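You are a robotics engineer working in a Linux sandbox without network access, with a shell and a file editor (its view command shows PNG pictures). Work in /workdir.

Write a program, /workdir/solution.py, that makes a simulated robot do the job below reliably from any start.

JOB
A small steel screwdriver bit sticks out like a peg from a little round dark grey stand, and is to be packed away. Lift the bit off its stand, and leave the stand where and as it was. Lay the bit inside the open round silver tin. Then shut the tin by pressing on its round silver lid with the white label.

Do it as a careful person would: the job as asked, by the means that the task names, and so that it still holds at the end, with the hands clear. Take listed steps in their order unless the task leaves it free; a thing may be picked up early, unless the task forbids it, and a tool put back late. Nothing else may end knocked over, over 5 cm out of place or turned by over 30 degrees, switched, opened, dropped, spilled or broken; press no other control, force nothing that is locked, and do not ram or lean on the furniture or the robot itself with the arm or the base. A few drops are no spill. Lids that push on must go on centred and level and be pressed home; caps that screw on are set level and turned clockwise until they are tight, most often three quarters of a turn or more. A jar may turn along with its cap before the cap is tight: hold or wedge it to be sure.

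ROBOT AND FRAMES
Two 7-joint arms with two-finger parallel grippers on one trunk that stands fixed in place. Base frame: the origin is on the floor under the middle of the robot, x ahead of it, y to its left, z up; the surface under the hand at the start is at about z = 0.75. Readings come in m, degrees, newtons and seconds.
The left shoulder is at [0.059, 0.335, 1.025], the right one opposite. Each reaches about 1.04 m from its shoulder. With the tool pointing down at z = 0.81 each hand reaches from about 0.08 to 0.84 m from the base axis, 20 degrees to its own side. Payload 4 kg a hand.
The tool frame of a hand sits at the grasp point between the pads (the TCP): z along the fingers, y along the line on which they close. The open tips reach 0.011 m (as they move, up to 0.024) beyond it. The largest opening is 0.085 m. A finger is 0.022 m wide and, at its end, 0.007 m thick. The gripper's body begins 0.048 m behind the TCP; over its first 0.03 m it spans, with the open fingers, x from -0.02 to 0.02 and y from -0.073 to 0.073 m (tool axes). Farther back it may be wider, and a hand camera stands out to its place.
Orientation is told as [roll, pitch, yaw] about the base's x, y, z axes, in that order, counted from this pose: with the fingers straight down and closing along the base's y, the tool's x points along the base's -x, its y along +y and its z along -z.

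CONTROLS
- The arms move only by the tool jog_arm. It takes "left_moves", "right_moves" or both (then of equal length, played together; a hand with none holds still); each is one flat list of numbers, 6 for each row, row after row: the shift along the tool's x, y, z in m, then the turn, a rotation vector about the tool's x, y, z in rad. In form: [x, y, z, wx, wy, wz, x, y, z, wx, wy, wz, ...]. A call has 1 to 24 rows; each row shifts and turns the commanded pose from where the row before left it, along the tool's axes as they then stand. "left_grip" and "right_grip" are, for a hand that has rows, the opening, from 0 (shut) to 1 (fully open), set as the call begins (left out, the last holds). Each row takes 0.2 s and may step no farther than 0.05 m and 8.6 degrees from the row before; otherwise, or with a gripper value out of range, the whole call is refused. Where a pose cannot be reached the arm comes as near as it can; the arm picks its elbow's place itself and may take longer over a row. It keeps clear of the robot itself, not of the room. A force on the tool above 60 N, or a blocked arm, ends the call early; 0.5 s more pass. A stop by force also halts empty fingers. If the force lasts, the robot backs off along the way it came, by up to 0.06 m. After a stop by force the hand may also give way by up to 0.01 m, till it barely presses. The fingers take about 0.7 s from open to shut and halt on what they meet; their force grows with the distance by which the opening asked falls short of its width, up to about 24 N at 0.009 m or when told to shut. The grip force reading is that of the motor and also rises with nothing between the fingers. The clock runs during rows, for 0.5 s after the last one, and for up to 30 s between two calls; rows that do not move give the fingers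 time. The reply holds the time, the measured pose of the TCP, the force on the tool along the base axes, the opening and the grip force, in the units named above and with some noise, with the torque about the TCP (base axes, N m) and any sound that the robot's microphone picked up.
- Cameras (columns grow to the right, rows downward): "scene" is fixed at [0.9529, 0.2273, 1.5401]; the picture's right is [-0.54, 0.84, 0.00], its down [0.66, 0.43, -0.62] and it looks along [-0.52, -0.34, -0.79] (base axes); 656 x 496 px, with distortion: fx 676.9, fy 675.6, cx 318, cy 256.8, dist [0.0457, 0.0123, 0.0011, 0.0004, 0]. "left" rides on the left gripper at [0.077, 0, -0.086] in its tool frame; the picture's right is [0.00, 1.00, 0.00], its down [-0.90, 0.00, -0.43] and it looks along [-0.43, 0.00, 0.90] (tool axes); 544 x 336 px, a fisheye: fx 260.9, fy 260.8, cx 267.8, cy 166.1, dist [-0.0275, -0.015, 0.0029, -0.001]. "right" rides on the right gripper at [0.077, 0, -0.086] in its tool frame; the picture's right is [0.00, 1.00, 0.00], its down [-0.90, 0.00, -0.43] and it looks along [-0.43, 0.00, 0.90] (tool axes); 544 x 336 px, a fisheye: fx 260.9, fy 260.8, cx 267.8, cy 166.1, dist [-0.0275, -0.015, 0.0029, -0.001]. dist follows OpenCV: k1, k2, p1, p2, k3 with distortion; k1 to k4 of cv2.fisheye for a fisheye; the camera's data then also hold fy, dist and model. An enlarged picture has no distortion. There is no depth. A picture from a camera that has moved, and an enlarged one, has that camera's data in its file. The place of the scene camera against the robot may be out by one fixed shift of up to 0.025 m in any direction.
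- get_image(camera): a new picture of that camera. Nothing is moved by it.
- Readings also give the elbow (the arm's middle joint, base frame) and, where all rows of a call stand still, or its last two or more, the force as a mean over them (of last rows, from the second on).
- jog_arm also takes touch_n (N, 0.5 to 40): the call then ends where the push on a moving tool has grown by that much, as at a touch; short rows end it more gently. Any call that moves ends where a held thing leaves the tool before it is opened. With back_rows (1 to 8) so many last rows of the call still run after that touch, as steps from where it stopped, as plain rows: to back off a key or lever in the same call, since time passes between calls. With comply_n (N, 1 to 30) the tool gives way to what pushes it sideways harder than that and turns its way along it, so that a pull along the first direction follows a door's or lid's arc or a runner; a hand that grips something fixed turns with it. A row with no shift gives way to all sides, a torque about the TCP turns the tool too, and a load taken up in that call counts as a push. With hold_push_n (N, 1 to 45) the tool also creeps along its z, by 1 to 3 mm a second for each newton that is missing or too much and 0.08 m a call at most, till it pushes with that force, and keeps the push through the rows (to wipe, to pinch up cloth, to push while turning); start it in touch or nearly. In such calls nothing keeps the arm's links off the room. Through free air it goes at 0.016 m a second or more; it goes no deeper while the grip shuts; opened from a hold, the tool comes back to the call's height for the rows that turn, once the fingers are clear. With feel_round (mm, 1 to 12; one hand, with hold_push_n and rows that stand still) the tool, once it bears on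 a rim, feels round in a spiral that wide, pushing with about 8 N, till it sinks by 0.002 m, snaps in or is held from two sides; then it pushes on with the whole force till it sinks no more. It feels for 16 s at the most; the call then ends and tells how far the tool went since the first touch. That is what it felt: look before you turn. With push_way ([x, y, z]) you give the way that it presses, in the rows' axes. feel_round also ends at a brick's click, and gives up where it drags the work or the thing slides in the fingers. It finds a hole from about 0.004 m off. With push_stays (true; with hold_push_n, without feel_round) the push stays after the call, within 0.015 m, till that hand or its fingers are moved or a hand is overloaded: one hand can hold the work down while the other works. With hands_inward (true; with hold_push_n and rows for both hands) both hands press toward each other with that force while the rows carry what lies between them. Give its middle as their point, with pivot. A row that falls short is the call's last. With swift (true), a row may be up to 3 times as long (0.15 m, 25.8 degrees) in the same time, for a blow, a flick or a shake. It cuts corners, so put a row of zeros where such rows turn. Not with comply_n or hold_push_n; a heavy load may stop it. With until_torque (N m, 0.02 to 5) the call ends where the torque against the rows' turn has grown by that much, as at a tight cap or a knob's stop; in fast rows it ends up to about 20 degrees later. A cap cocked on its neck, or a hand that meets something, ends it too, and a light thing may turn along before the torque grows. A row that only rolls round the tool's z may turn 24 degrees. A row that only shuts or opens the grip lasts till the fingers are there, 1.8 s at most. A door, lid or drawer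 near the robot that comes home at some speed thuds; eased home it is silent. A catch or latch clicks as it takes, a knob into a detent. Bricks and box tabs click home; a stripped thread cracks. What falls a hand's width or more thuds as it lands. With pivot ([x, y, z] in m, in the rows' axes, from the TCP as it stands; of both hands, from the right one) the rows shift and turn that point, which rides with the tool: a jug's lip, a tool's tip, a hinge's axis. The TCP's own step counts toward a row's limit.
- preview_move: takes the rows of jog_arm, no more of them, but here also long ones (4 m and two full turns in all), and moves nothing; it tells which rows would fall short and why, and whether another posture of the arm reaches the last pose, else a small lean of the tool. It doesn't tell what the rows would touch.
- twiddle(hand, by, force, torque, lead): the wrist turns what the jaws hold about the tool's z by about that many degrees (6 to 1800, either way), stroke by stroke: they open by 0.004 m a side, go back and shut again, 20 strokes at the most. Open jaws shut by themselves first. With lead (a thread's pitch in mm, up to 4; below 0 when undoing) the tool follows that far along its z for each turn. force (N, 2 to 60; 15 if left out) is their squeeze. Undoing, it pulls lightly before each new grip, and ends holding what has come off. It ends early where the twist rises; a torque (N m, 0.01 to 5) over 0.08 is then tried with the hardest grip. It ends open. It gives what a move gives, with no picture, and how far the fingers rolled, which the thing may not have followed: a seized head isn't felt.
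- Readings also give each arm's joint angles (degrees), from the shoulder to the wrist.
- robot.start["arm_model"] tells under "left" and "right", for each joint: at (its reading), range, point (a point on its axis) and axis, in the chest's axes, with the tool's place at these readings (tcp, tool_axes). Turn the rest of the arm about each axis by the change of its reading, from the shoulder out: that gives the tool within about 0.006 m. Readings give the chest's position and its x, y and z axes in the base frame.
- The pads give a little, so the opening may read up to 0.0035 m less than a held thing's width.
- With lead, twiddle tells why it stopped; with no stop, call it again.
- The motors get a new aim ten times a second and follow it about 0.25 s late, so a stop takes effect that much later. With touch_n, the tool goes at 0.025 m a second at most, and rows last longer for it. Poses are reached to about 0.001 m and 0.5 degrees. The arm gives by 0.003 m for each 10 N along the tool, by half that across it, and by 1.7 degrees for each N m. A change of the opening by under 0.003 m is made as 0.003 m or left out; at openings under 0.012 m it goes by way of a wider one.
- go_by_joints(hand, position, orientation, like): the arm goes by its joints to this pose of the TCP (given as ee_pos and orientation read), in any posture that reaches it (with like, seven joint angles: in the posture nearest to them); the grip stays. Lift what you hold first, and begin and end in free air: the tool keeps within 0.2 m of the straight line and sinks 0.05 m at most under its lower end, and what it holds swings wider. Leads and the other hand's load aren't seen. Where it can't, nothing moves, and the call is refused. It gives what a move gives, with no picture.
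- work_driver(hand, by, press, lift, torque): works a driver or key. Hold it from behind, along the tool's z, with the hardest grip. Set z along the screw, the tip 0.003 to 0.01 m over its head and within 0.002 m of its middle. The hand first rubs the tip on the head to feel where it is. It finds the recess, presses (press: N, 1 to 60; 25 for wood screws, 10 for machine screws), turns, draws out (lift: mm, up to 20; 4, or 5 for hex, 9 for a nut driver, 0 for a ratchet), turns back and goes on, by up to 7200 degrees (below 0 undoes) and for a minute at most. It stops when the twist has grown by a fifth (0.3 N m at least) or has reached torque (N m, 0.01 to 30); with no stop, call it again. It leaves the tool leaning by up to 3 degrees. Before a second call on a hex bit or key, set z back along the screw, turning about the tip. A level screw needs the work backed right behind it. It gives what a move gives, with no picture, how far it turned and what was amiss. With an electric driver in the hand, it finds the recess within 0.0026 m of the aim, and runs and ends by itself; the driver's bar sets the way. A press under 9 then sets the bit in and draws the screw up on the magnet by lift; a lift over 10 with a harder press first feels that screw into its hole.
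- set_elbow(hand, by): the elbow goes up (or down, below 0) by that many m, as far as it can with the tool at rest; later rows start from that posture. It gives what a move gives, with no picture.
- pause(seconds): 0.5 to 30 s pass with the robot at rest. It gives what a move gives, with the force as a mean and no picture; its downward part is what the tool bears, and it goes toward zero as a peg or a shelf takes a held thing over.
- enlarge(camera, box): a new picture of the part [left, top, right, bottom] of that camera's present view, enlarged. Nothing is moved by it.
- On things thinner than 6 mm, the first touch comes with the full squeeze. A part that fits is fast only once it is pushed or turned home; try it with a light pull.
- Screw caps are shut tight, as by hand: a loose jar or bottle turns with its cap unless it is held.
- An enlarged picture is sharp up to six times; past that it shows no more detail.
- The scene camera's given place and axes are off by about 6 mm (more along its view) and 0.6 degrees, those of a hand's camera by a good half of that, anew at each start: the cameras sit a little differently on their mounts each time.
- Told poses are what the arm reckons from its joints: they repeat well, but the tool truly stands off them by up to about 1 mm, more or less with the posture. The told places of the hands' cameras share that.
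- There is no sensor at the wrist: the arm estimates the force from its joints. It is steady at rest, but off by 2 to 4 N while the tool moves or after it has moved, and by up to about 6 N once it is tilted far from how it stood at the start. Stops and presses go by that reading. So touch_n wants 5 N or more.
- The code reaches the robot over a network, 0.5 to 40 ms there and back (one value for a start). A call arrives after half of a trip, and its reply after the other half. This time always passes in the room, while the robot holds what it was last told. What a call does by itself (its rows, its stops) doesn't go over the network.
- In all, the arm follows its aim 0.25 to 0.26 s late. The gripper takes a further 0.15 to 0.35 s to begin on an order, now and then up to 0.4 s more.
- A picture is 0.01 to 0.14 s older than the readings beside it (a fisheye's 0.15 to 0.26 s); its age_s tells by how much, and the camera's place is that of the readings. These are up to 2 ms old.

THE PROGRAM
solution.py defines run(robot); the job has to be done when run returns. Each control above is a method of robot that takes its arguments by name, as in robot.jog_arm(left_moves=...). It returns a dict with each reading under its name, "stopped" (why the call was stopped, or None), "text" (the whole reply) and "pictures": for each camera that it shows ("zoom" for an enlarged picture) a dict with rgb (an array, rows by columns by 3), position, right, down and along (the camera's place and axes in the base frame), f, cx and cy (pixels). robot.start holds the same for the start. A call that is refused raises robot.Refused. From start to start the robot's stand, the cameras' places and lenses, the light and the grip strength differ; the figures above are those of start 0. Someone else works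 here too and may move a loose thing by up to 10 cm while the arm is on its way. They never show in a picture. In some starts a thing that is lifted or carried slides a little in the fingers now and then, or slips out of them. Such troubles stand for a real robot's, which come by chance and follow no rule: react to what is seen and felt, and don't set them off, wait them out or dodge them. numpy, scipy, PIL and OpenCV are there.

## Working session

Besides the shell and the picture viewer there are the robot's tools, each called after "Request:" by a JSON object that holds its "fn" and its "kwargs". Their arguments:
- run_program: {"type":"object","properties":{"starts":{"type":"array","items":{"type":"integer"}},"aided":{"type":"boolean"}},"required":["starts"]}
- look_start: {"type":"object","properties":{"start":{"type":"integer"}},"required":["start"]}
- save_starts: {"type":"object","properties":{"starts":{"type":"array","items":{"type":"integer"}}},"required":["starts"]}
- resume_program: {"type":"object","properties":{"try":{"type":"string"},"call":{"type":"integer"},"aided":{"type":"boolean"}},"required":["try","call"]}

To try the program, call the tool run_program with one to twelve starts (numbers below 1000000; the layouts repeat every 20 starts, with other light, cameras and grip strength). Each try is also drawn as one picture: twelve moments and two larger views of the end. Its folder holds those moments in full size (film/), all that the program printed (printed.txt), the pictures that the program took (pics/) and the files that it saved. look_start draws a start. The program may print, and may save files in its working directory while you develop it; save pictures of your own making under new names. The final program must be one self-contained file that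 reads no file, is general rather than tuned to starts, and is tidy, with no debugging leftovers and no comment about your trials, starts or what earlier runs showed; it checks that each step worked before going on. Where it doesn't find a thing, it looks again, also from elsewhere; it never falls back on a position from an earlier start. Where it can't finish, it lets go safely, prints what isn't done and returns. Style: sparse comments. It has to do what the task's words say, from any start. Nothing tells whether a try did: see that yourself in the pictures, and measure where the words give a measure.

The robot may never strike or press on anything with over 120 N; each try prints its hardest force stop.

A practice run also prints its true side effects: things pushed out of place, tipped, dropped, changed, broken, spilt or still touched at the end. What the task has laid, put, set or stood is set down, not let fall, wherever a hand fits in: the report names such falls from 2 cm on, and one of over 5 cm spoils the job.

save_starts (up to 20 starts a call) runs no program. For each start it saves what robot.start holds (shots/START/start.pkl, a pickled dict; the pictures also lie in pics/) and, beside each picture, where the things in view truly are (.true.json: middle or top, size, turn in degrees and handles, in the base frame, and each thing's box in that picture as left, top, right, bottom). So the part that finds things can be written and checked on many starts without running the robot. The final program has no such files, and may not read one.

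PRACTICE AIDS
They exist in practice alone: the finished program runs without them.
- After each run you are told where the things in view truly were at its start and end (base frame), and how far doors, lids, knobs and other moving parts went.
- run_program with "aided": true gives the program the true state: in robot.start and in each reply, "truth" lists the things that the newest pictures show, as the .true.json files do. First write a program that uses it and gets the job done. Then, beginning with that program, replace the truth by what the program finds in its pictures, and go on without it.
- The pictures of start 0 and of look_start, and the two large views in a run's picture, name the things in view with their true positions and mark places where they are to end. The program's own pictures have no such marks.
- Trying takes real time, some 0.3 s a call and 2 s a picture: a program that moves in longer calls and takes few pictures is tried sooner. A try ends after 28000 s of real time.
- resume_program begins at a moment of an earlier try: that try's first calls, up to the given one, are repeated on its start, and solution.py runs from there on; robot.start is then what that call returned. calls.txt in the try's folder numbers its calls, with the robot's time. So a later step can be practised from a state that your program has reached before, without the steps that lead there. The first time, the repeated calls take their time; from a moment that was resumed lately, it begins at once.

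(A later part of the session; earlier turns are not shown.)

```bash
    pixel = norm(point - view.origin) / view.picture['f']
    ground = cv2.medianBlur(view.picture['rgb'], int(10 * MM / pixel) | 1).astype(np.float32)
    change = cv2.GaussianBlur(np.log(view.rgb + 10), (0, 0), max(0.3 * MM / pixel, 0.7)) - np.log(ground + 10)
    plain = change.reshape(-1, 3)[::7]
    for _ in range(3):
        weight = np.linalg.inv(np.cov(plain.T) + 1e-5 * np.eye(3) + 4e-4)
        plain = plain[np.sum(plain @ weight * plain, -1) < 12]
    return np.clip((np.sqrt(np.sum(change @ weight * change, -1)) - 4) / 6, 0, 1).astype(np.float32)


def small_things(view, centre, half, rounds):
    """Places of free-lying things no longer than the bit, the nearest first."""
    points = grid(centre, half, MM)
    known = np.zeros(points.shape[:2], bool)
    for (thing, place), part in product(rounds.items(), (0, 0.5, 1)):
        known |= apart(view.on_level(points, centre[2] + part * (place[2] - centre[2])), place) < thing.radius + 3 * MM
    odd = np.nan_to_num(view.sample(oddness(view, centre), points)) > 0.5
    solid = ndimage.binary_opening(view.greyness(points) > 0.8, np.ones((7, 7)))
    labels, count = ndimage.label(ndimage.binary_dilation((ndimage.binary_opening(odd, np.ones((2, 2))) | solid) & ~known))
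    blobs = [points[labels == label] for label in range(1, count + 1)]
    places = [blob.mean(0) for blob in blobs if len(blob) > 18 and apart(blob, blob.mean(0)).max() < 20 * MM]
    return sorted(places, key=lambda place: apart(place, centre))


def fit_bit(views, centre, reach, within=np.inf):
    """The best lying and the best upright bit near the centre."""
    step = 0.5 * MM
    maps = [oddness(view, centre) for view in views]
    points = grid(centre, reach + 16 * MM, step)
    kernel = grid(np.zeros(3), 16 * MM, step)

    def level(height):
        seen = [np.nan_to_num(view.sample(odd, points + height * UP)) for view, odd in zip(views, maps)]
        return np.mean(seen, 0) * (apart(points, centre) < within)

    def best(image, inside, around, axis):
        score = cv2.filter2D(image, -1, (inside / inside.sum() - around / around.sum()).astype(np.float32))
        score[apart(points, centre) > reach] = -1
        return Bit(score.max(), points.reshape(-1, 3)[score.argmax()], axis)

    flat = level(2 * MM)
    lying = []
    for axis in spokes(72)[:36]:
        along, across = abs(kernel @ axis), abs(kernel @ np.cross(UP, axis))
        lying.append(best(flat, (along < 12.5 * MM) & (across < 1.8 * MM),
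                          (along < 15 * MM) & (abs(across - 5 * MM) < MM), axis))
    tall = np.mean([level(height) for height in np.arange(2, 25, 2) * MM], 0)
    radius = norm(kernel, axis=2)
    return max(lying, key=lambda bit: bit.score), best(tall, radius < 1.6 * MM, abs(radius - 6 * MM) < MM, UP)


class Camera:
    def __init__(self, robot, name):
        self.robot, self.name = robot, name
        self.mount = np.zeros(6)
        self.first = self.wide()

    def prepare(self):
        pass

    def as_at_first(self, point):
        return point

    def wide(self):
        self.prepare()
        return View(self.robot.get_image(camera=self.name)['pictures'][self.name], self.mount)

    def zoom(self, point, radius):
        self.prepare()
        point = self.as_at_first(point)
        size = np.array(self.first.rgb.shape[1::-1])
        half = np.clip(self.first.picture['f'] * radius / norm(point - self.first.origin), size[0] / 12, size[1] / 2 - 2)
        middle = np.clip(self.first.project(point), half, size - half)
        box = [int(edge) for edge in np.r_[middle - half, middle + half]]
        return View(self.robot.enlarge(camera=self.name, box=box)['pictures']['zoom'], self.mount)


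# Arms

class Arm(Camera):
    """An arm with the camera that rides on its hand."""

    def __init__(self, robot, name):
        self.name = name
        self.side = 1 if name == 'left' else -1
        self.shoulder = np.array([0.059, 0.335 * self.side, 1.025])
        self.table = TABLE
        self.least_gap = 0.0
        self.note(robot.start)
        self.goal = self.home = self.position, self.axes
        super().__init__(robot, name)

    def note(self, reply):
        self.position = np.array(reply[self.name + '_ee_pos'])
        self.axes = Rotation.from_euler('xyz', reply[self.name + '_orientation'], degrees=True).as_matrix() @ POINTING_DOWN
        self.force = np.array(reply[self.name + '_force'])
        self.gap = reply[self.name + '_finger_gap']
        self.snapped = getattr(self, 'snapped', False) or 'snap' in reply['text']
        self.at_rest = False
        if self.gap < self.least_gap:
            self.least_gap = 0.0
            raise Dropped(f'the {self.name} hand lost what it held')

    def prepare(self):
        if not self.at_rest:
            self.note(self.robot.pause(seconds=0.5))
            self.at_rest = True

    def as_at_first(self, point):
        return self.home[0] + self.home[1] @ self.axes.T @ (point - self.position)

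    def behind_fingers(self, points):
        ways = (points - self.position) @ self.axes - LENS
        crossing = LENS + ways * (HALF_FINGER - LENS[0]) / np.minimum(ways[..., :1], -1e-6)
        across, along = abs(crossing[..., 1]), crossing[..., 2]
        return (along < 0.02) & (across < 0.085) & ((across > 0.03) | (along < -0.02))

    def radial(self, point):
        return bearing(point - self.shoulder)

    def reaches(self, position, axes):
        return norm(position - HAND_LENGTH * axes[:, 2] - self.shoulder) < WRIST_REACH

    def jog(self, rows, opening=None, **options):
        options[self.name + '_moves'] = [float(value) for value in np.ravel(rows)]
        if opening is not None:
            options[self.name + '_grip'] = opening / WIDEST
        reply = self.robot.jog_arm(**options)
        try:
            self.note(reply)
        finally:
            if reply['stopped']:
                self.goal = self.position, self.axes
        return reply['stopped']

    def move(self, position, axes=None, opening=None, step=0.04):
        """Go in a straight line, turning evenly on the way."""
        axes = self.goal[1] if axes is None else axes
        for _ in range(10):
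            start, turned = self.goal
            turn = Rotation.from_matrix(turned.T @ axes).as_rotvec()
            count = int(np.ceil(max(norm(position - start) / step, norm(turn) / np.radians(8), 1)))
            frames = [turned @ Rotation.from_rotvec(turn * i / count).as_matrix() for i in range(min(count, 24) + 1)]
            rows = [np.r_[frame.T @ (position - start), turn] / count for frame in frames[:-1]]
            preview = self.robot.preview_move(**{self.name + '_moves': [float(value) for value in np.ravel(rows)]})
            if 'every row is in reach' not in preview['text']:
                raise Blocked(f'the {self.name} arm cannot reach {np.round(position, 3)}')
            self.goal = start + (position - start) * len(rows) / count, frames[-1]
            stopped = self.jog(rows, opening)
            if stopped and 'left the tool' not in stopped:
                raise Blocked(f'the {self.name} arm was stopped: {stopped}')
            if not stopped and len(rows) == count:
                return
        raise Blocked(f'the {self.name} arm keeps being stopped')

    def shift(self, way, **options):
        self.move(self.goal[0] + way, **options)

    def grip(self, opening):
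        self.least_gap = 0.0
        self.jog(np.zeros((4, 6)), opening)

    def grasp(self, opening, thinnest, thickest):
        """Close the fingers and tell whether something of that width is between them."""
        self.least_gap = 0.0
        self.jog(np.zeros(6), opening)
        held = thinnest < self.gap < thickest
        self.least_gap = thinnest if held else 0.0
        return held

    def rise(self, z):
        if self.goal[0][2] < z:
            self.move(at_height(self.goal[0], z), step=0.02)

    def park(self):
        place, axes = np.array([0.45, 0.33 * self.side, 1.0]), pose(0, 10)
        self.rise(TABLE + 0.08)
        if self.goal[0][2] < 0.95:
            self.move(at_height(self.goal[0] - 0.08 * heading(self.radial(self.goal[0])), 0.95))
        angles = Rotation.from_matrix(axes @ POINTING_DOWN).as_euler('xyz', degrees=True)
        reply = self.robot.go_by_joints(hand=self.name, position=place.tolist(), orientation=angles.tolist(),
                                        like=EASY_POSTURE)
        self.goal = place, axes
        self.note(reply)
        if reply['stopped']:
            self.goal = self.position, self.axes

    def travel(self, position, axes, opening=None):
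        """Move through free air, starting again from the easy posture if the wrist has run out of travel."""
        try:
            self.move(position, axes, opening, step=0.02 if self.least_gap else 0.04)
        except Blocked:
            if self.least_gap:
                raise
            self.park()
            self.move(position, axes, opening)

    def viewpoint(self, point, distance, turn=0, tilt=25, roll=180, above=0):
        """A pose from which the camera has the point so many degrees above the middle of its picture."""
        for tilt in range(tilt, 70, 5):
            axes = pose(self.radial(point) + turn, tilt, roll)
            sight = Rotation.from_euler('y', above, degrees=True).apply(SIGHT)
            position = point - axes @ (LENS + distance * sight)
            if self.reaches(position, axes):
                break
        return position, axes

    def let_go(self):
        """Set down whatever is held, open the fingers and get out of the way."""
        if self.least_gap:
            self.least_gap = 0.0
            drop = np.clip(self.position[2] - self.table - 0.01, 0, 0.24)
            self.jog([np.r_[self.goal[1].T @ (-UP * drop / 24), 0, 0, 0]] * 24, touch_n=6)
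            self.goal = self.position, self.axes
        self.grip(min(self.gap + 12 * MM, WIDEST))
        self.park()


# The job

class Job:
    def __init__(self, robot):
        self.scene = Camera(robot, 'scene')
        self.left, self.right = Arm(robot, 'left'), Arm(robot, 'right')
        self.places = {}
        self.undone = ['the bit is not in the tin', 'the tin is not shut']

    def run(self):
        for arm in (self.left, self.right):
            arm.grip(WIDEST)
            arm.park()
        for thing, arm in ((TIN, self.left), (LID, self.left), (STAND, self.right)):
            self.search(arm, thing)
        self.calibrate(self.left)
        self.left.park()
        self.calibrate(self.right)
        self.pack_bit()
        self.undone.pop(0)
        self.right.park()
        self.shut_tin()
        self.undone.pop(0)
        self.left.park()

    # Finding things

    def measure(self, camera, thing, guess, reach=12 * MM):
        fit = best_fit(camera.zoom(guess, thing.radius + reach), thing, guess, reach)
        if fit and (thing is not LID or camera is self.scene):
            return fit._replace(centre=fit.view.on_level(fit.centre, guess[2]))
        return fit

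    def lookouts(self, arm, thing):
        """Cameras to look with, each with the middle and half width of the area to search."""
        if thing in self.places:
            place = self.places[thing]
            yield arm, place, 0.16
            arm.shift(0.04 * UP - 0.05 * heading(arm.radial(place)))
            yield arm, place, 0.16
        yield self.scene, WORKSPACE, 0.5
        for x, y in product((0.5, 0.75), (0.2, 0, -0.2)):
            place = np.array([x, y, TABLE])
            arm.rise(TABLE + 0.18)
            arm.travel(*arm.viewpoint(place, 0.32))
            yield arm, place, 0.25

    def search(self, arm, thing):
        for camera, middle, half in self.lookouts(arm, thing):
            for guess in round_candidates(camera.wide(), thing, middle, half):
                fit = self.measure(camera, thing, guess)
                if fit and (thing is STAND or has_label(fit) == (thing is LID)):
                    self.places[thing] = fit.centre
                    return
        raise Unfinished(f'the {thing.name} was not found')

    def approach(self, arm, thing, pose_for, opening=None):
        """Go to pose_for(the thing's place) until the thing is seen there, and return its outline."""
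        for _ in range(7):
            place = self.places[thing]
            if thing is not LID:
                place = at_height(place, arm.table + thing.heights[0])
            arm.travel(*pose_for(place), opening)
            fit = self.measure(arm, thing, place)
            if fit is None:
                self.search(arm, thing)
                continue
            self.places[thing] = fit.centre
            if apart(fit.centre, place) < 6 * MM:
                return fit
        raise Unfinished(f'the {thing.name} could not be measured')

    def clutter(self, arm, point, ignore):
        """Look over the table round the point; the result tells how much of a footprint is taken."""
        arm.travel(*arm.viewpoint(point, 0.24, tilt=10, above=15), WIDEST)
        view = arm.wide()

        def taken(points):
            grey = view.greyness(points) * ~arm.behind_fingers(points)
            for thing, place in self.places.items():
                inside = apart(points, place) < thing.radius + 2 * MM
                grey = np.where(inside, thing is not ignore, grey)
            return grey.mean()

        return taken

    def calibrate(self, arm):
        """Find how the hand's camera sits on its mount from five views of the tin."""
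        side = arm.side
        views = [(0.16, 0, 25, 180, 20), (0.18, 0, 25, 90 * side, 0), (0.21, 25 * side, 25, 10 * side, 0),
                 (0.2, 0, 35, 90 * side, 0), (0.19, 0, 50, 180, 0)]
        for _ in range(3):
            fits = [self.approach(arm, TIN, lambda tin: arm.viewpoint(tin, 0.18))]
            for view in views:
                arm.travel(*arm.viewpoint(self.places[TIN], *view))
                fits.append(self.measure(arm, TIN, self.places[TIN]))
            fits = [fit for fit in fits if fit]
            if len(fits) < 5:
                continue
            mount, rim, error = solve_mount(fits)
            if error < 0.45 * MM and abs(rim[2] - TIN_DEPTH - TABLE) < 8 * MM:
                arm.mount, arm.table, self.places[TIN] = mount, rim[2] - TIN_DEPTH, rim
                return
            self.search(arm, TIN)
        raise Unfinished(f'the views of the {arm.name} camera do not agree')

    # The bit

    def pack_bit(self):
        arm = self.right
        bit = None
        for _ in range(8):
            try:
                ends = self.pick_bit(bit) if bit else self.pull_bit()
                if ends is not None:
                    self.lay_bit(ends)
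            except Dropped:
                print('The bit slipped out of the fingers; looking for it.')
            arm.rise(arm.table + 0.08)
            if self.bit_in_tin(arm):
                return
            bit = self.find_bit()
        raise Unfinished('the bit could not be brought into the tin')

    def stand_grips(self):
        """Tool axes for the hand that holds the stand, lying low over free table, and the one that pulls."""
        stand = at_height(self.places[STAND], TABLE)
        usual = self.left.radial(stand) - 14
        taken = self.clutter(self.right, stand - 0.09 * heading(usual), STAND)

        def cost(azimuth):
            reachable = all(arm.reaches(by_corner(stand + 0.03 * UP, axes, 0.01), axes)
                            for arm, axes in ((self.left, pose(azimuth, 63)), (self.right, pose(azimuth + 97, 40))))
            return (taken(footprint(stand, azimuth, (-0.17, 0.015), (0, 0.05)))
                    + abs(azimuth - usual) / 2000 + (not reachable))

        azimuth = min(usual + np.arange(-40, 56, 5), key=cost)
        return pose(azimuth, 63), pose(azimuth + 97, 40)

    def hold_stand(self):
        """Pinch the stand's foot with the left hand; returns the right hand's pose for the bit."""
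        left, right = self.left, self.right
        for _ in range(4):
            holder, puller = self.stand_grips()

            def foot(stand):
                return by_corner(at_height(stand, left.table + 2 * MM), holder, 2 * STAND.radius)

            def shank(stand):
                return by_corner(at_height(stand, right.table + BIT_FOOT_ON_STAND + 16 * MM), puller, 4 * MM)

            planned = self.places[STAND]
            seen = self.approach(right, STAND, lambda stand: (shank(stand) - 0.05 * puller[:, 2] + 0.04 * UP, puller))
            if apart(seen.centre, planned) > 0.02:
                continue
            right.move(shank(seen.centre) - 0.12 * puller[:, 2] + 0.06 * UP, opening=13 * MM)
            left.travel(foot(seen.centre) - 0.2 * holder[:, 2] + 0.05 * UP, holder, 45 * MM)
            fit = self.approach(left, STAND, lambda stand: (foot(stand) - 0.04 * holder[:, 2] + 0.04 * UP, holder))
            if apart(fit.centre, seen.centre) < 7 * MM:
                left.move(foot(fit.centre) + 6 * MM * UP, step=0.01)
                fit = self.measure(left, STAND, fit.centre)
                if fit and apart(fit.centre, seen.centre) < 7 * MM:
                    left.move(foot(fit.centre), step=2 * MM)
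                    if left.grasp(0, 24 * MM, 31 * MM):
                        return shank(seen.centre), puller
            self.leave_stand()
        raise Unfinished('the stand could not be held')

    def leave_stand(self):
        left = self.left
        left.grip(45 * MM)
        left.shift(0.01 * UP - 0.06 * left.goal[1][:, 2], step=0.01)
        left.shift(0.03 * UP - 0.14 * left.goal[1][:, 2])
        left.park()

    def pull_bit(self):
        """Draw the bit out of the held stand; returns its ends in the tool frame, or None."""
        arm = self.right
        position, axes = self.hold_stand()
        ends = None
        for _ in range(2):
            arm.move(position + 0.04 * UP - 0.02 * axes[:, 2], axes, 13 * MM)
            arm.move(position + 0.015 * UP, step=0.01)
            arm.move(position, step=3 * MM)
            try:
                if arm.grasp(0, 1.5 * MM, 6 * MM):
                    arm.shift(5 * MM * UP, step=MM)
                    arm.shift(16 * MM * UP, step=2 * MM)
                    ends = [-HALF_FINGER, 0, finger_reach(4 * MM)] + np.outer([-16 * MM, BIT_LENGTH - 16 * MM], axes[2])
                    break
            except Dropped:
                print('The fingers slid off the bit.')
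            arm.grip(13 * MM)
            arm.move(position + 0.04 * UP, step=0.01)
        self.leave_stand()
        return ends

    def lay_bit(self, ends):
        """Turn the bit nearly level, lower it to the tin's floor and let go."""
        arm = self.right
        upright = abs(arm.axes[2] @ (ends[1] - ends[0])) > BIT_LENGTH / 2
        tip = finger_reach(4 * MM)
        fingers = np.array(list(product((-HALF_FINGER, HALF_FINGER), [0], (tip, tip - 24 * MM))))

        def over(point, azimuth, axes, height):
            points = np.vstack([ends @ axes.T - BIT_RADIUS * UP, fingers @ axes.T])
            along = points @ heading(azimuth)
            middle = (along.min() + along.max()) / 2 * heading(azimuth)
            return at_height(point - middle, arm.table + height - points[:, 2].min()), axes

        azimuth = arm.radial(self.places[TIN]) - (22 if upright else 0)
        axes = pose(azimuth, 25, 0 if upright else 180)
        if upright:
            halfway = (arm.position + self.places[TIN]) / 2
            arm.travel(*over(halfway, azimuth, pose(azimuth + 20, 28, -90), 33 * MM))
        tin = self.approach(arm, TIN, lambda tin: over(tin, azimuth, axes, 35 * MM)).centre
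        arm.move(*over(tin, azimuth, axes, 28 * MM), step=5 * MM)
        arm.move(*over(tin, azimuth, axes, 8 * MM), step=5 * MM)
        arm.move(*over(tin, azimuth, axes, 2.5 * MM), step=MM)
        arm.grip(13 * MM)
        arm.shift(0.04 * UP, step=0.01)
        if upright:
            arm.travel(*arm.viewpoint(tin, 0.2, roll=-90))

    def lies_in(self, tin, floor):
        lying, _ = fit_bit([tin.view], at_height(tin.centre, floor), 28 * MM, 29.5 * MM)
        return lying.score > 0.3

    def bit_in_tin(self, arm):
        for tilt in (25, 32):
            tin = self.approach(arm, TIN, lambda tin: arm.viewpoint(tin, 0.16, tilt=tilt), WIDEST)
            if self.lies_in(tin, arm.table + MM):
                return True
        return False

    def find_bit(self):
        """Search the table from the tin to the stand, then farther out; None if it is nowhere."""
        arm = self.right
        tin, stand = (at_height(self.places[thing], arm.table) for thing in (TIN, STAND))
        aside = 0.12 * heading(bearing(stand - tin) + 90)
        areas = [tin + (stand - tin) * part + aside * side
                 for side, part in [(0, 0.5), (0, 0.1), (0, 0.9), (-1, 0.8), (-1, 0.2), (1, 0.2), (1, 0.6)]]
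        tried = []
        for area in areas:
            arm.travel(*arm.viewpoint(area, 0.27, tilt=20, above=8), WIDEST)
            for place in small_things(arm.zoom(area, 0.11), area, 0.1, self.places)[:3]:
                if all(apart(place, other) > 0.01 for other in tried):
                    tried.append(place)
                    bit = self.examine_bit(place)
                    if bit.score > 0.55:
                        return bit
        return None

    def examine_bit(self, place):
        arm = self.right
        views = []
        for turn, tilt in ((0, 25), (-25, 50), (35, 45)):
            arm.travel(*arm.viewpoint(place, 0.17, turn, tilt))
            views.append(arm.zoom(place, 0.035))
        return max(fit_bit(views, place, 16 * MM), key=lambda bit: bit.score)

    def pick_bit(self, bit):
        """Take the bit off the table; returns its ends in the tool frame, or None."""
        arm = self.right
        upright = bit.axis is UP
        radial = arm.radial(bit.centre)
        taken = self.clutter(arm, bit.centre, None)
        plans = []
        for turn, tilt, slide in product(range(-80, 81, 5), (40,) if upright else (25, 35, 45), (0, -5 * MM, 5 * MM)):
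            axes = pose(radial + turn, tilt)
            askew = 0 if upright else np.degrees(np.arcsin(abs(axes[:, 1] @ bit.axis)))
            point = bit.centre + (9 * MM * UP if upright else slide * bit.axis - 1.5 * MM * UP)
            position = by_corner(point, axes, 4 * MM)
            if askew < 40 and arm.reaches(position + 0.03 * UP, axes):
                cost = (10 * taken(footprint(point, radial + turn, (-0.02, 0.018), (0.006, 0.018)))
                        + (askew / 30) ** 2 + (turn / 90) ** 2 + tilt / 40 + abs(slide) / 0.01)
                plans.append((cost, position, axes))
        if not plans:
            raise Unfinished('the bit lies out of reach')
        _, position, axes = min(plans, key=lambda plan: plan[0])
        arm.travel(position + 0.05 * UP, axes, 17 * MM)
        arm.move(position + 8 * MM * UP, step=0.01)
        arm.move(position, step=2 * MM)
        if not arm.grasp(0, 1.5 * MM, 6.5 * MM):
            arm.grip(17 * MM)
            return None
        axis = UP if upright else heading(bearing(axes[:, 2]))
        middle = bit.centre + (BIT_LENGTH / 2 if upright else BIT_RADIUS) * UP - arm.position
        ends = (middle + np.outer([-BIT_LENGTH / 2, BIT_LENGTH / 2], axis)) @ axes
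        arm.shift(0.036 * UP, step=6 * MM)
        return ends

    # The lid

    def shut_tin(self):
        arm = self.left
        bias = self.sight_tin()
        for _ in range(8):
            lid = self.examine_lid()
            if self.lid_rise(lid) is not None and self.lid_rise(lid) < 4.5 * MM:
                if arm.snapped:
                    return
                self.press_lid(lid)
                continue
            try:
                if self.pick_lid(lid):
                    self.set_lid(bias)
            except Dropped:
                print('The lid slipped out of the fingers; looking for it.')
                arm.grip(WIDEST)
            arm.rise(arm.table + 0.08)
        raise Unfinished('the lid could not be pressed home')

    def over_tin(self, tin, back=0.0):
        """The pose that carries the lid level above the tin, or so far short of it."""
        azimuth = self.left.radial(tin) - 25
        axes = pose(azimuth, 25)
        return by_corner(tin + 12 * MM * UP - (back + 2.5 * MM) * heading(azimuth), axes, 67 * MM), axes

    def sight_tin(self):
        """The lid will hide the tin from above: learn how that view differs from one taken short of it."""
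        arm = self.left
        arm.travel(self.over_tin(self.places[TIN])[0] + 0.08 * UP, self.over_tin(self.places[TIN])[1])
        for _ in range(3):
            above = self.approach(arm, TIN, self.over_tin, 67 * MM)
            short = self.approach(arm, TIN, lambda tin: self.over_tin(tin, 0.075))
            if apart(above.centre, short.centre) < 2.5 * MM:
                arm.rise(arm.table + 0.08)
                return above.centre - short.centre
        raise Unfinished('the tin does not stay in one place')

    def examine_lid(self):
        arm = self.left
        for turn in (0, -30, 30):
            fits = [self.approach(arm, LID, lambda lid: arm.viewpoint(lid, 0.17, turn), WIDEST)]
            arm.travel(*arm.viewpoint(fits[0].centre, 0.18, turn, 50))
            fits.append(self.measure(arm, LID, fits[0].centre))
            lid = fits[1] and join_fits(fits, LID)
            if lid:
                self.places[LID] = lid.centre
                return lid
        raise Unfinished('the lid could not be measured')

    def lid_rise(self, lid):
        """How far the highest edge of a lid that covers the tin stands above its rim."""
        rise = lid.centre[2] - self.left.table - TIN_DEPTH
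        return rise + LID.radius * norm(lid.lean) if rise > -2 * MM else None

    def pick_lid(self, lid):
        arm = self.left
        lean = lid.lean if norm(lid.lean) > np.radians(3) else np.zeros(2)
        frame = tilted(lean)
        centre = lid.centre
        if not lean.any() and centre[2] < arm.table + LID_DEPTH + 3 * MM:
            centre = at_height(centre, arm.table + LID_DEPTH)
        taken = self.clutter(arm, at_height(centre, arm.table), LID)
        usual = arm.radial(centre) - 25

        def grasp_pose(centre, azimuth):
            axes = frame @ pose(azimuth, 25)
            corner = centre - frame @ ((LID_DEPTH - MM) * UP + 2.5 * MM * heading(azimuth))
            return by_corner(corner, axes, 67 * MM), axes

        def cost(azimuth):
            strips = footprint(at_height(centre, arm.table), azimuth, (-0.014, 0.022), (0.036, 0.056))
            in_the_way = taken(strips) if centre[2] < arm.table + TIN_DEPTH else 0
            return (5 * in_the_way + 5 * abs(lean @ heading(azimuth + 90)[:2]) + abs(azimuth - usual) / 400
                    + 10 * (not arm.reaches(*grasp_pose(centre, azimuth))))

        azimuth = min(usual + np.arange(-70, 111, 5), key=cost)
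        position, axes = grasp_pose(centre, azimuth)
        arm.travel(position + 0.07 * UP, axes, WIDEST)
        arm.move(position + 0.025 * UP, step=0.02)
        again = self.measure(arm, LID, centre)
        if not again or apart(again.view.on_level(again.centre, centre[2]), centre) > 5 * MM:
            return False
        position, _ = grasp_pose(again.view.on_level(again.centre, centre[2]), azimuth)
        arm.move(position, step=4 * MM)
        if not arm.grasp(58 * MM, 62 * MM, 72 * MM):
            arm.grip(WIDEST)
            return False
        arm.shift(max(arm.table + 0.04 + LID.radius * norm(lean) - centre[2], 0.012) * UP, step=6 * MM)
        return True

    def set_lid(self, bias):
        """Centre the held lid over the tin by sight, lower it over the rim and let go."""
        arm = self.left
        tin = self.approach(arm, TIN, lambda tin: self.over_tin(tin, 0.075)).centre + bias
        arm.move(*self.over_tin(tin), step=0.015)
        self.places[LID] = tin + (11 * MM + LID_DEPTH) * UP
        lid = self.measure(arm, LID, self.places[LID], 8 * MM)
        if lid is None:
            raise Unfinished('the lid cannot be seen in the hand')
        held = arm.axes.T @ (lid.centre - arm.position)
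        wanted = tin + (LID_DEPTH + 2.5 * MM + LID.radius * norm(lid.lean)) * UP
        for _ in range(5):
            error = wanted - arm.position - arm.axes @ held
            if norm(error[:2]) < 0.25 * MM and abs(error[2]) < MM:
                break
            arm.shift(error, step=2 * MM)
        arm.snapped = False
        arm.shift((tin[2] - 0.5 * MM - wanted[2]) * UP, step=MM)
        arm.grip(WIDEST)
        self.places[LID] = tin + 2 * MM * UP

    def press_lid(self, lid):
        """Press on the lid's middle, harder and harder, until it snaps home."""
        arm = self.left
        axes = pose(arm.radial(lid.centre) - 25, 25)
        touch = by_corner(lid.centre + MM * UP, axes, 13 * MM)
        arm.travel(touch + 0.025 * UP, axes, 13 * MM)
        again = self.measure(arm, LID, lid.centre)
        if again and apart(again.centre, lid.centre) < 4 * MM:
            arm.move(touch + 3 * MM * UP, step=8 * MM)
            unloaded = arm.force[2]
            while not arm.snapped and arm.force[2] - unloaded < 47 and arm.goal[0][2] > touch[2] - 0.06:
                arm.shift(-4 * MM * UP, step=2 * MM)
            arm.move(touch + 0.01 * UP, step=5 * MM)
        arm.rise(arm.table + 0.08)


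def run(robot):
    job = Job(robot)
    try:
        job.run()
        print('The bit lies in the tin and the lid is pressed home.')
    except (Unfinished, robot.Refused) as trouble:
        print(f'Not done: {" and ".join(job.undone) or "the hands are not parked"} ({trouble}).')
        for arm in (job.left, job.right):
            try:
                arm.let_go()
            except (Unfinished, robot.Refused) as trouble:
                print(f'The {arm.name} hand is not clear ({trouble}).')
EOF
cat > dev/hooks.py <<'EOF'


# ---- dev hooks
import pickle, traceback, time
np.set_printoptions(precision=4, suppress=True, linewidth=200)
LOG=[];TRUTH={};FAULT={}
def say(*a):
    with open('say.txt','a') as f: print(*a,file=f)
class Spy:
    def __init__(s,robot): s.r=robot; s.start=robot.start; s.Refused=robot.Refused; s.clock=0; s.n=0
    def __getattr__(s,name):
        def call(**kw):
            r=getattr(s.r,name)(**kw); s.n+=1
            s.clock=r.get('clock',s.clock)
            tr=r.get('truth')
            if tr:
                for t in (tr['things'] if isinstance(tr,dict) else tr): TRUTH[t['name']]=t
            if name=='preview_move' and 'every row is in reach' not in r['text']: say('   PREVIEW',r['text'][:400])
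            if name in('jog_arm','go_by_joints'):
                h=kw.get('hand') or ('left' if 'left_moves' in kw else 'right')
                say('  #%d'%s.n,name[:3],h[0],r['clock'],r[h+'_ee_pos'],r[h+'_orientation'],'F',r[h+'_force'],'gap',r[h+'_finger_gap'],'q',[round(q) for q in r[h+'_joint angles']],r['stopped'] or '',*[l for l in r['text'].split('\n') if l.startswith('heard')])
            if name in('get_image','enlarge'):
                p=list(r['pictures'].values())[-1] if name=='get_image' else r['pictures']['zoom']
                LOG.append(dict(tag='%d'%s.n,h=kw['camera'],zoom=p,truth={k:dict(v) for k,v in TRUTH.items()}))
            return r
        return call
def brief(v):
    if isinstance(v,Fit): return 'Fit(%s lean %s share %.2f)'%(v.centre,np.degrees(v.lean).round(1),v.share)
    if isinstance(v,Round): return v.name
    if isinstance(v,Camera): return v.name
    if isinstance(v,Bit): return 'Bit(%.2f %s %s)'%(v.score,v.centre,v.axis.round(2))
    if isinstance(v,(list,tuple)): return '['+', '.join(brief(x) for x in v[:8])+']'
    if isinstance(v,np.ndarray): return str(v).replace('\n','') if v.size<10 else 'arr'
    if callable(v) or isinstance(v,(View,Job,dict)): return '.'
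    return str(v)
def traced(f,enter=False):
    def g(*a,**k):
        if enter: say('>',f.__name__,*[brief(x) for x in a])
        t=time.process_time();r=f(*a,**k)
        say('<',f.__name__,*[brief(x) for x in a],'=',brief(r),'%.1fs'%(time.process_time()-t),'pic',len(LOG)-1)
        return r
    return g
for n in 'measure lid_rise examine_bit bit_in_tin examine_lid sight_tin'.split(): setattr(Job,n,traced(getattr(Job,n)))
for n in 'search calibrate stand_grips hold_stand pull_bit lay_bit find_bit pick_bit pick_lid set_lid press_lid'.split(): setattr(Job,n,traced(getattr(Job,n),True))
for n in 'solve_mount has_label small_things fit_bit round_candidates'.split(): globals()[n]=traced(globals()[n])
_run=run
def run(robot):
    try: _run(Spy(robot))
    finally: pickle.dump(LOG,open('log.pkl','wb'))
EOF
cat > dev/make.sh <<'EOF'
#!/bin/sh
cd /workdir; cat dev/core.py "$@" > solution.py; python -c "import ast;ast.parse(open('solution.py').read())"; python -m pyflakes solution.py 2>/dev/null; wc -l solution.py
EOF
chmod +x dev/make.sh; dev/make.sh dev/hooks.py; python - <<'EOF'
import sys;sys.path.insert(0,'/workdir/dev')
from core import *
old=lambda g:0.011+np.sqrt(0.0571**2-(0.0375-(0.085-g)/2)**2)-0.0435
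print([(round(finger_reach(g),5),round(old(g),5)) for g in (0.004,0.028,0.067,0.085)])
EOF
```

```text
986 solution.py
[(np.float64(0.02452), np.float64(0.02452)), (np.float64(0.02389), np.float64(0.02389)), (np.float64(0.01698), np.float64(0.01698)), (np.float64(0.01056), np.float64(0.01056))]
```

Request:
{"fn": "run_program", "kwargs": {"starts": [21], "aided": true}}

```text
start 21: the program ran to its end; ended at 223 s after 254 calls; force stops 0; side effects: none; picture: runs/016_start21/film.png
truly, at the start (base frame, m): bit stand middle [0.875, -0.15, 0.758], turned -90.0 degrees; cross bit middle [0.875, -0.15, 0.771], turned -90.0 degrees; spares tin middle [0.68, 0.02, 0.761], turned -90.0 degrees; tin lid middle [0.64, 0.13, 0.754], turned -90.0 degrees; flat bit middle [0.625, 0.084, 0.755], turned 83.0 degrees; cross-head screwdriver middle [0.504, -0.5, 0.761], turned -90.0 degrees; precision screwdriver middle [0.69, 0.084, 0.757], turned 83.0 degrees; lens cap middle [0.833, 0.267, 0.822], turned -78.0 degrees; video lead plug middle [0.82, -0.321, 0.755], turned 0.0 degrees; focus ring middle [0.842, 0.269, 0.822], turned to 20.0 degrees (shut 0.0, open 120.0)
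truly, at the end (base frame, m): bit stand middle [0.875, -0.15, 0.758], turned -90.0 degrees; cross bit middle [0.687, 0.021, 0.754], turned 99.0 degrees; spares tin middle [0.68, 0.02, 0.761], turned -90.0 degrees; cross-head screwdriver middle [0.504, -0.5, 0.761], turned -90.0 degrees; flat bit middle [0.625, 0.084, 0.755], turned 83.0 degrees; lens cap middle [0.833, 0.267, 0.822], turned -78.0 degrees; precision screwdriver middle [0.69, 0.084, 0.757], turned 83.0 degrees; focus ring middle [0.842, 0.269, 0.822], turned to 20.0 degrees (shut 0.0, open 120.0); video lead plug middle [0.82, -0.321, 0.755], turned 0.0 degrees; tin lid middle [0.68, 0.02, 0.77], turned -68.0 degrees
truly, parts that move: focus ring turns from 0 (shut) to 120 (open) degrees: 20 at the start, 20 to 20 on the way, 20 at the end; outer pliers handle turns from 0 (shut) to 172 (open) degrees: -0 at the start, -0 to -0 on the way, -0 at the end; inner pliers handle turns from 0 (shut) to 172 (open) degrees: -0 at the start, -0 to -0 on the way, -0 at the end; pliers jaw turns from 0 (shut) to 25 (open) degrees: 0 at the start, 0 to 0 on the way, 0 at the end
The bit lies in the tin and the lid is pressed home.
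```

```bash
cd /workdir; grep -v '^  #' runs/016_start21/say.txt | cut -c1-210; sed -n '/> set_lid/,$p' runs/016_start21/say.txt | grep '^  #' | cut -c1-170
```

```text
> search . left tin
< round_candidates . tin [0.65 0.   0.75] 0.5 = [[0.654 0.03  0.772], [0.622 0.152 0.772], [0.686 0.088 0.772], [ 0.956 -0.092  0.772]] 0.1s pic 3
< measure . scene tin [0.654 0.03  0.772] = Fit([0.6542 0.0309 0.772 ] lean [0. 0.] share 1.00) 0.0s pic 4
< has_label Fit([0.6542 0.0309 0.772 ] lean [0. 0.] share 1.00) = False 0.0s pic 4
< search . left tin = None 0.2s pic 4
> search . left lid
< round_candidates . lid [0.65 0.   0.75] 0.5 = [[0.65  0.018 0.757], [0.62  0.148 0.767], [0.656 0.034 0.777], [0.688 0.09  0.777]] 0.2s pic 5
< measure . scene lid [0.65  0.018 0.757] = Fit([0.6491 0.0181 0.757 ] lean [0. 0.] share 1.00) 0.0s pic 6
< has_label Fit([0.6491 0.0181 0.757 ] lean [0. 0.] share 1.00) = False 0.0s pic 6
< measure . scene lid [0.62  0.148 0.767] = Fit([0.6188 0.1485 0.767 ] lean [0. 0.] share 1.00) 0.0s pic 7
< has_label Fit([0.6188 0.1485 0.767 ] lean [0. 0.] share 1.00) = True 0.0s pic 7
< search . left lid = None 0.3s pic 7
> search . right stand
< round_candidates . stand [0.65 0.   0.75] 0.5 = [[ 0.85  -0.138  0.757], [ 0.794 -0.314  0.757], [0.698 0.094 0.757], [0.668 0.094 0.757], [ 0.55  -0.494  0.757], [ 0.48  -0.496  0.757], [ 0.988 -0.314  0.757
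< measure . scene stand [ 0.85  -0.138  0.757] = Fit([ 0.8491 -0.1395  0.757 ] lean [0. 0.] share 0.87) 0.0s pic 9
< search . right stand = None 0.2s pic 9
> calibrate . left
< measure . left tin [0.6542 0.0309 0.772 ] = None 0.0s pic 10
> search . left tin
< round_candidates . tin [0.6542 0.0309 0.772 ] 0.16 = [[0.6802 0.0229 0.772 ], [0.6402 0.1229 0.772 ], [0.6102 0.1829 0.772 ], [ 0.5662 -0.0271  0.772 ]] 0.0s pic 11
< measure . left tin [0.6802 0.0229 0.772 ] = Fit([0.6796 0.0217 0.772 ] lean [0. 0.] share 1.00) 0.0s pic 12
< has_label Fit([0.6796 0.0217 0.772 ] lean [0. 0.] share 1.00) = False 0.0s pic 12
< search . left tin = None 0.0s pic 12
< measure . left tin [0.6796 0.0217 0.772 ] = Fit([0.6799 0.0215 0.772 ] lean [0. 0.] share 1.00) 0.0s pic 13
< measure . left tin [0.6799 0.0215 0.772 ] = Fit([0.6797 0.0223 0.772 ] lean [0. 0.] share 1.00) 0.0s pic 14
< measure . left tin [0.6799 0.0215 0.772 ] = Fit([0.6793 0.0197 0.772 ] lean [0. 0.] share 1.00) 0.0s pic 15
< measure . left tin [0.6799 0.0215 0.772 ] = Fit([0.6778 0.0197 0.772 ] lean [0. 0.] share 1.00) 0.0s pic 16
< measure . left tin [0.6799 0.0215 0.772 ] = Fit([0.6789 0.0203 0.772 ] lean [0. 0.] share 1.00) 0.0s pic 17
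< measure . left tin [0.6799 0.0215 0.772 ] = Fit([0.6796 0.0219 0.772 ] lean [0. 0.] share 1.00) 0.0s pic 18
< solve_mount [Fit([0.6799 0.0215 0.772 ] lean [0. 0.] share 1.00), Fit([0.6797 0.0223 0.772 ] lean [0. 0.] share 1.00), Fit([0.6793 0.0197 0.772 ] lean [0. 0.] share 1.00), Fit([0.6778 0.0197 0.772 ] lean [0. 
< calibrate . left = None 0.3s pic 18
> calibrate . right
< measure . right tin [0.6793 0.0208 0.772 ] = Fit([0.6755 0.0185 0.772 ] lean [0. 0.] share 1.00) 0.0s pic 19
< measure . right tin [0.6755 0.0185 0.772 ] = Fit([0.6771 0.0197 0.772 ] lean [0. 0.] share 1.00) 0.0s pic 20
< measure . right tin [0.6755 0.0185 0.772 ] = Fit([0.6795 0.0165 0.772 ] lean [0. 0.] share 1.00) 0.0s pic 21
< measure . right tin [0.6755 0.0185 0.772 ] = Fit([0.6828 0.0189 0.772 ] lean [0. 0.] share 1.00) 0.0s pic 22
< measure . right tin [0.6755 0.0185 0.772 ] = Fit([0.6792 0.0164 0.772 ] lean [0. 0.] share 1.00) 0.0s pic 23
< measure . right tin [0.6755 0.0185 0.772 ] = Fit([0.6749 0.0181 0.772 ] lean [0. 0.] share 1.00) 0.0s pic 24
< solve_mount [Fit([0.6755 0.0185 0.772 ] lean [0. 0.] share 1.00), Fit([0.6771 0.0197 0.772 ] lean [0. 0.] share 1.00), Fit([0.6795 0.0165 0.772 ] lean [0. 0.] share 1.00), Fit([0.6828 0.0189 0.772 ] lean [0. 
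< calibrate . right = None 0.2s pic 24
> pull_bit .
> hold_stand .
> stand_grips .
< stand_grips . = [[[ 0.2605 -0.819   0.5112] [-0.3718 -0.5738 -0.7297] [ 0.891  -0.     -0.454 ]], [[ 0.5692  0.6693  0.4776] [ 0.5127 -0.743   0.4302] [ 0.6428 -0.     -0.766 ]]] 0.0s pic 25
< measure . right stand [ 0.8491 -0.1395  0.7561] = None 0.0s pic 26
> search . right stand
< round_candidates . stand [ 0.8491 -0.1395  0.757 ] 0.16 = [[ 0.8731 -0.1495  0.757 ], [ 0.8871 -0.2315  0.757 ], [ 0.8891 -0.2515  0.757 ], [ 0.8831 -0.2715  0.757 ], [ 0.9331 -0.1275  0.757 ], [ 0.9971 -0.05
< measure . right stand [ 0.8731 -0.1495  0.757 ] = Fit([ 0.8732 -0.1504  0.757 ] lean [0. 0.] share 0.95) 0.0s pic 28
< search . right stand = None 0.0s pic 28
< measure . right stand [ 0.8732 -0.1504  0.7561] = Fit([ 0.874  -0.1502  0.7561] lean [0. 0.] share 1.00) 0.0s pic 29
> stand_grips .
< stand_grips . = [[[ 0.2286 -0.864   0.4486] [-0.3922 -0.5035 -0.7698] [ 0.891  -0.     -0.454 ]], [[ 0.6099  0.605   0.5118] [ 0.4635 -0.7962  0.3889] [ 0.6428 -0.     -0.766 ]]] 0.0s pic 30
< measure . right stand [ 0.874  -0.1502  0.7561] = Fit([ 0.8737 -0.1502  0.7561] lean [0. 0.] share 0.98) 0.0s pic 31
< measure . left stand [ 0.8737 -0.1502  0.7557] = Fit([ 0.8741 -0.1498  0.7557] lean [0. 0.] share 0.98) 0.0s pic 32
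< measure . left stand [ 0.8741 -0.1498  0.7557] = Fit([ 0.8742 -0.1492  0.7557] lean [0. 0.] share 0.98) 0.0s pic 33
< hold_stand . = [[ 0.8679 -0.1546  0.799 ], [[ 0.6099  0.605   0.5118] [ 0.4635 -0.7962  0.3889] [ 0.6428 -0.     -0.766 ]]] 0.3s pic 33
< pull_bit . = [[-0.0213  0.      0.0368] [-0.0046 -0.      0.0169]] 0.3s pic 33
> lay_bit . [[-0.0213  0.      0.0368] [-0.0046 -0.      0.0169]]
< measure . right tin [0.6786 0.0197 0.7711] = Fit([0.6789 0.0198 0.7711] lean [0. 0.] share 0.85) 0.0s pic 34
< lay_bit . [[-0.0213  0.      0.0368] [-0.0046 -0.      0.0169]] = None 0.1s pic 34
< measure . right tin [0.6789 0.0198 0.7711] = Fit([0.6781 0.0193 0.7711] lean [0. 0.] share 1.00) 0.0s pic 35
< fit_bit [.] [0.6781 0.0193 0.7501] 0.028 0.029500000000000002 = [Bit(0.60 [0.6851 0.0203 0.7501] [0.98 0.17 0.  ]), Bit(0.78 [0.6761 0.0188 0.7501] [0. 0. 1.])] 0.2s pic 35
< bit_in_tin . right = True 0.2s pic 35
< measure . left tin [0.6781 0.0193 0.7707] = Fit([0.6786 0.0206 0.7707] lean [0. 0.] share 1.00) 0.0s pic 36
< measure . left tin [0.6786 0.0206 0.7707] = Fit([0.6788 0.0204 0.7707] lean [0. 0.] share 1.00) 0.0s pic 37
< sight_tin . = [-0.0002  0.0001  0.    ] 0.1s pic 37
< measure . left lid [0.6188 0.1485 0.767 ] = Fit([0.6391 0.131  0.7562] lean [1.  1.3] share 0.62) 0.3s pic 38
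< measure . left lid [0.6391 0.131  0.7562] = Fit([0.6389 0.1311 0.756 ] lean [0. 0.] share 0.90) 0.0s pic 39
< measure . left lid [0.6389 0.1311 0.756 ] = Fit([0.6392 0.1313 0.7565] lean [0. 0.] share 1.00) 0.0s pic 40
< examine_lid . = Fit([0.6391 0.1313 0.7565] lean [-0.   0.4] share 0.90) 0.4s pic 40
< lid_rise . Fit([0.6391 0.1313 0.7565] lean [-0.   0.4] share 0.90) = None 0.0s pic 40
> pick_lid . Fit([0.6391 0.1313 0.7565] lean [-0.   0.4] share 0.90)
< measure . left lid [0.6391 0.1313 0.7557] = Fit([0.6392 0.1306 0.7559] lean [0. 0.] share 0.92) 0.0s pic 42
< pick_lid . Fit([0.6391 0.1313 0.7565] lean [-0.   0.4] share 0.90) = True 0.1s pic 42
> set_lid . [-0.0002  0.0001  0.    ]
< measure . left tin [0.6788 0.0204 0.7707] = Fit([0.6789 0.0206 0.7707] lean [0. 0.] share 1.00) 0.0s pic 43
< measure . left lid [0.6787 0.0207 0.7887] 0.008 = Fit([0.6777 0.0214 0.7879] lean [ 0.5 -0.4] share 0.82) 0.3s pic 44
< set_lid . [-0.0002  0.0001  0.    ] = None 0.3s pic 44
< measure . left lid [0.6787 0.0207 0.7727] = Fit([0.6796 0.0208 0.7732] lean [0. 0.] share 0.97) 0.0s pic 45
< measure . left lid [0.6796 0.0208 0.7732] = Fit([0.6791 0.0214 0.7737] lean [0. 0.] share 1.00) 0.0s pic 46
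< examine_lid . = Fit([0.6795 0.021  0.7727] lean [-1.   0.3] share 0.97) 0.1s pic 46
< lid_rise . Fit([0.6795 0.021  0.7727] lean [-1.   0.3] share 0.97) = 0.002628922487512321 0.0s pic 46
< lid_rise . Fit([0.6795 0.021  0.7727] lean [-1.   0.3] share 0.97) = 0.002628922487512321 0.0s pic 46
> press_lid . Fit([0.6795 0.021  0.7727] lean [-1.   0.3] share 0.97)
< measure . left lid [0.6795 0.021  0.7727] = Fit([0.6796 0.0208 0.7724] lean [ 1.3 -0.6] share 0.60) 0.2s pic 47
< press_lid . Fit([0.6795 0.021  0.7727] lean [-1.   0.3] share 0.97) = None 0.3s pic 47
< measure . left lid [0.6795 0.021  0.7727] = Fit([0.6794 0.021  0.7722] lean [0. 0.] share 0.98) 0.0s pic 48
< measure . left lid [0.6794 0.021  0.7722] = Fit([0.6794 0.0215 0.7723] lean [0. 0.] share 1.00) 0.0s pic 49
< examine_lid . = Fit([0.6795 0.0212 0.7719] lean [-0.4  0.2] share 0.98) 0.1s pic 49
< lid_rise . Fit([0.6795 0.0212 0.7719] lean [-0.4  0.2] share 0.98) = 0.00143500743904579 0.0s pic 49
< lid_rise . Fit([0.6795 0.0212 0.7719] lean [-0.4  0.2] share 0.98) = 0.00143500743904579 0.0s pic 49
  #196 jog l 180.9 [0.6322, 0.079, 0.8038] [0.0, 25.3, 128.0] F [0.6, -1.9, 0.0] gap 0.0688 q [3, 48, -22, 92, 4, 21, 33] 
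  #200 jog l 183.5 [0.6783, 0.0202, 0.8026] [0.0, 25.2, 127.9] F [-0.1, -0.3, -1.6] gap 0.0688 q [11, 54, -19, 77, 4, 29, 29] 
  #204 jog l 186.2 [0.6793, 0.0195, 0.7956] [0.0, 25.2, 127.9] F [0.5, -1.1, -2.2] gap 0.0688 q [11, 55, -19, 77, 4, 28, 29] 
  #206 jog l 186.9 [0.6795, 0.0198, 0.7954] [0.0, 25.2, 127.9] F [0.1, -1.3, -2.2] gap 0.0688 q [11, 55, -19, 77, 4, 28, 29] 
  #208 jog l 187.7 [0.6795, 0.0198, 0.7956] [0.0, 25.2, 127.9] F [0.0, -1.3, -2.2] gap 0.0688 q [11, 55, -19, 77, 4, 28, 29] 
  #210 jog l 188.6 [0.6787, 0.0202, 0.7964] [0.0, 25.2, 127.9] F [0.9, -1.7, -1.0] gap 0.0688 q [11, 55, -19, 77, 4, 28, 29] 
  #212 jog l 189.3 [0.6804, 0.0201, 0.7957] [0.0, 25.3, 128.0] F [0.3, -1.1, -0.8] gap 0.0688 q [11, 55, -19, 76, 4, 28, 30] 
  #214 jog l 192.1 [0.6804, 0.0203, 0.7872] [0.0, 25.3, 127.9] F [-1.1, -0.8, 3.1] gap 0.0688 q [11, 56, -19, 77, 4, 28, 30] 
  #215 jog l 194.4 [0.6803, 0.0204, 0.7874] [0.1, 25.2, 128.0] F [-0.1, -1.0, -1.0] gap 0.0848 q [11, 56, -19, 76, 4, 28, 30] 
  #217 jog l 195.6 [0.6797, 0.0209, 0.8283] [0.1, 25.2, 128.0] F [-0.3, -0.5, -1.9] gap 0.0848 q [11, 52, -20, 76, 4, 32, 29] 
  #219 jog l 196.9 [0.6502, 0.0348, 0.8329] [0.2, 25.3, 153.2] F [1.0, -0.4, -0.4] gap 0.0848 q [26, 45, -1, 88, 0, 22, 1] 
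  #223 jog l 199.6 [0.6272, 0.0464, 0.8225] [0.1, 49.9, 153.3] F [-2.4, -0.5, -0.7] gap 0.0848 q [26, 45, -1, 116, 0, -32, 1] 
  #227 jog l 202.5 [0.6793, 0.0206, 0.8252] [0.3, 25.1, 128.2] F [0.0, 0.0, -0.3] gap 0.0125 q [8, 54, -26, 75, 13, 33, 22] 
  #231 jog l 205.0 [0.6787, 0.0206, 0.8032] [0.3, 25.2, 128.3] F [0.6, -0.8, -0.5] gap 0.0125 q [8, 55, -25, 76, 14, 30, 22] 
  #233 jog l 206.1 [0.6789, 0.0208, 0.801] [0.3, 25.2, 128.3] F [0.4, -0.9, 1.2] gap 0.0125 q [8, 56, -25, 76, 14, 30, 22] 
  #235 jog l 207.3 [0.6794, 0.021, 0.8004] [0.2, 25.3, 128.3] F [-1.3, 0.1, 6.5] gap 0.0125 q [8, 56, -25, 76, 14, 29, 22] 
  #237 jog l 208.4 [0.6796, 0.0208, 0.7991] [0.1, 25.5, 128.2] F [-2.7, 0.7, 10.2] gap 0.0125 q [8, 56, -25, 77, 14, 29, 22]  heard: snap
  #239 jog l 209.8 [0.6785, 0.0212, 0.8106] [0.3, 25.2, 128.3] F [-0.7, -1.7, -2.5] gap 0.0125 q [8, 55, -25, 76, 14, 31, 22] 
  #241 jog l 210.6 [0.6783, 0.021, 0.8282] [0.3, 25.2, 128.3] F [1.7, -0.2, -2.5] gap 0.0125 q [8, 53, -26, 76, 13, 33, 22] 
  #243 jog l 212.4 [0.6506, 0.035, 0.8327] [0.2, 25.0, 153.2] F [0.5, -0.4, -2.4] gap 0.0851 q [22, 45, -6, 87, 10, 23, -7] 
  #247 jog l 215.0 [0.6264, 0.047, 0.8219] [0.2, 49.9, 153.1] F [-0.3, 0.0, -0.8] gap 0.0851 q [30, 45, 6, 117, 7, -32, -9] 
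  #251 jog l 216.9 [0.6267, 0.0473, 0.8299] [0.2, 49.9, 153.2] F [-1.0, -1.5, -0.9] gap 0.0851 q [30, 44, 6, 117, 7, -31, -9] 
  #253 jog l 219.0 [0.556, 0.0832, 0.9499] [0.3, 49.9, 153.2] F [-2.1, -0.7, -1.2] gap 0.0851 q [29, 21, 5, 127, 9, -18, -8] 
  #254 go_ l 223.4 [0.4509, 0.3298, 0.9994] [0.1, 10.1, 179.9] F [1.4, 0.5, -0.6] gap 0.0851 q [-15, 8, -16, 108, 3, 54, -3] 
```

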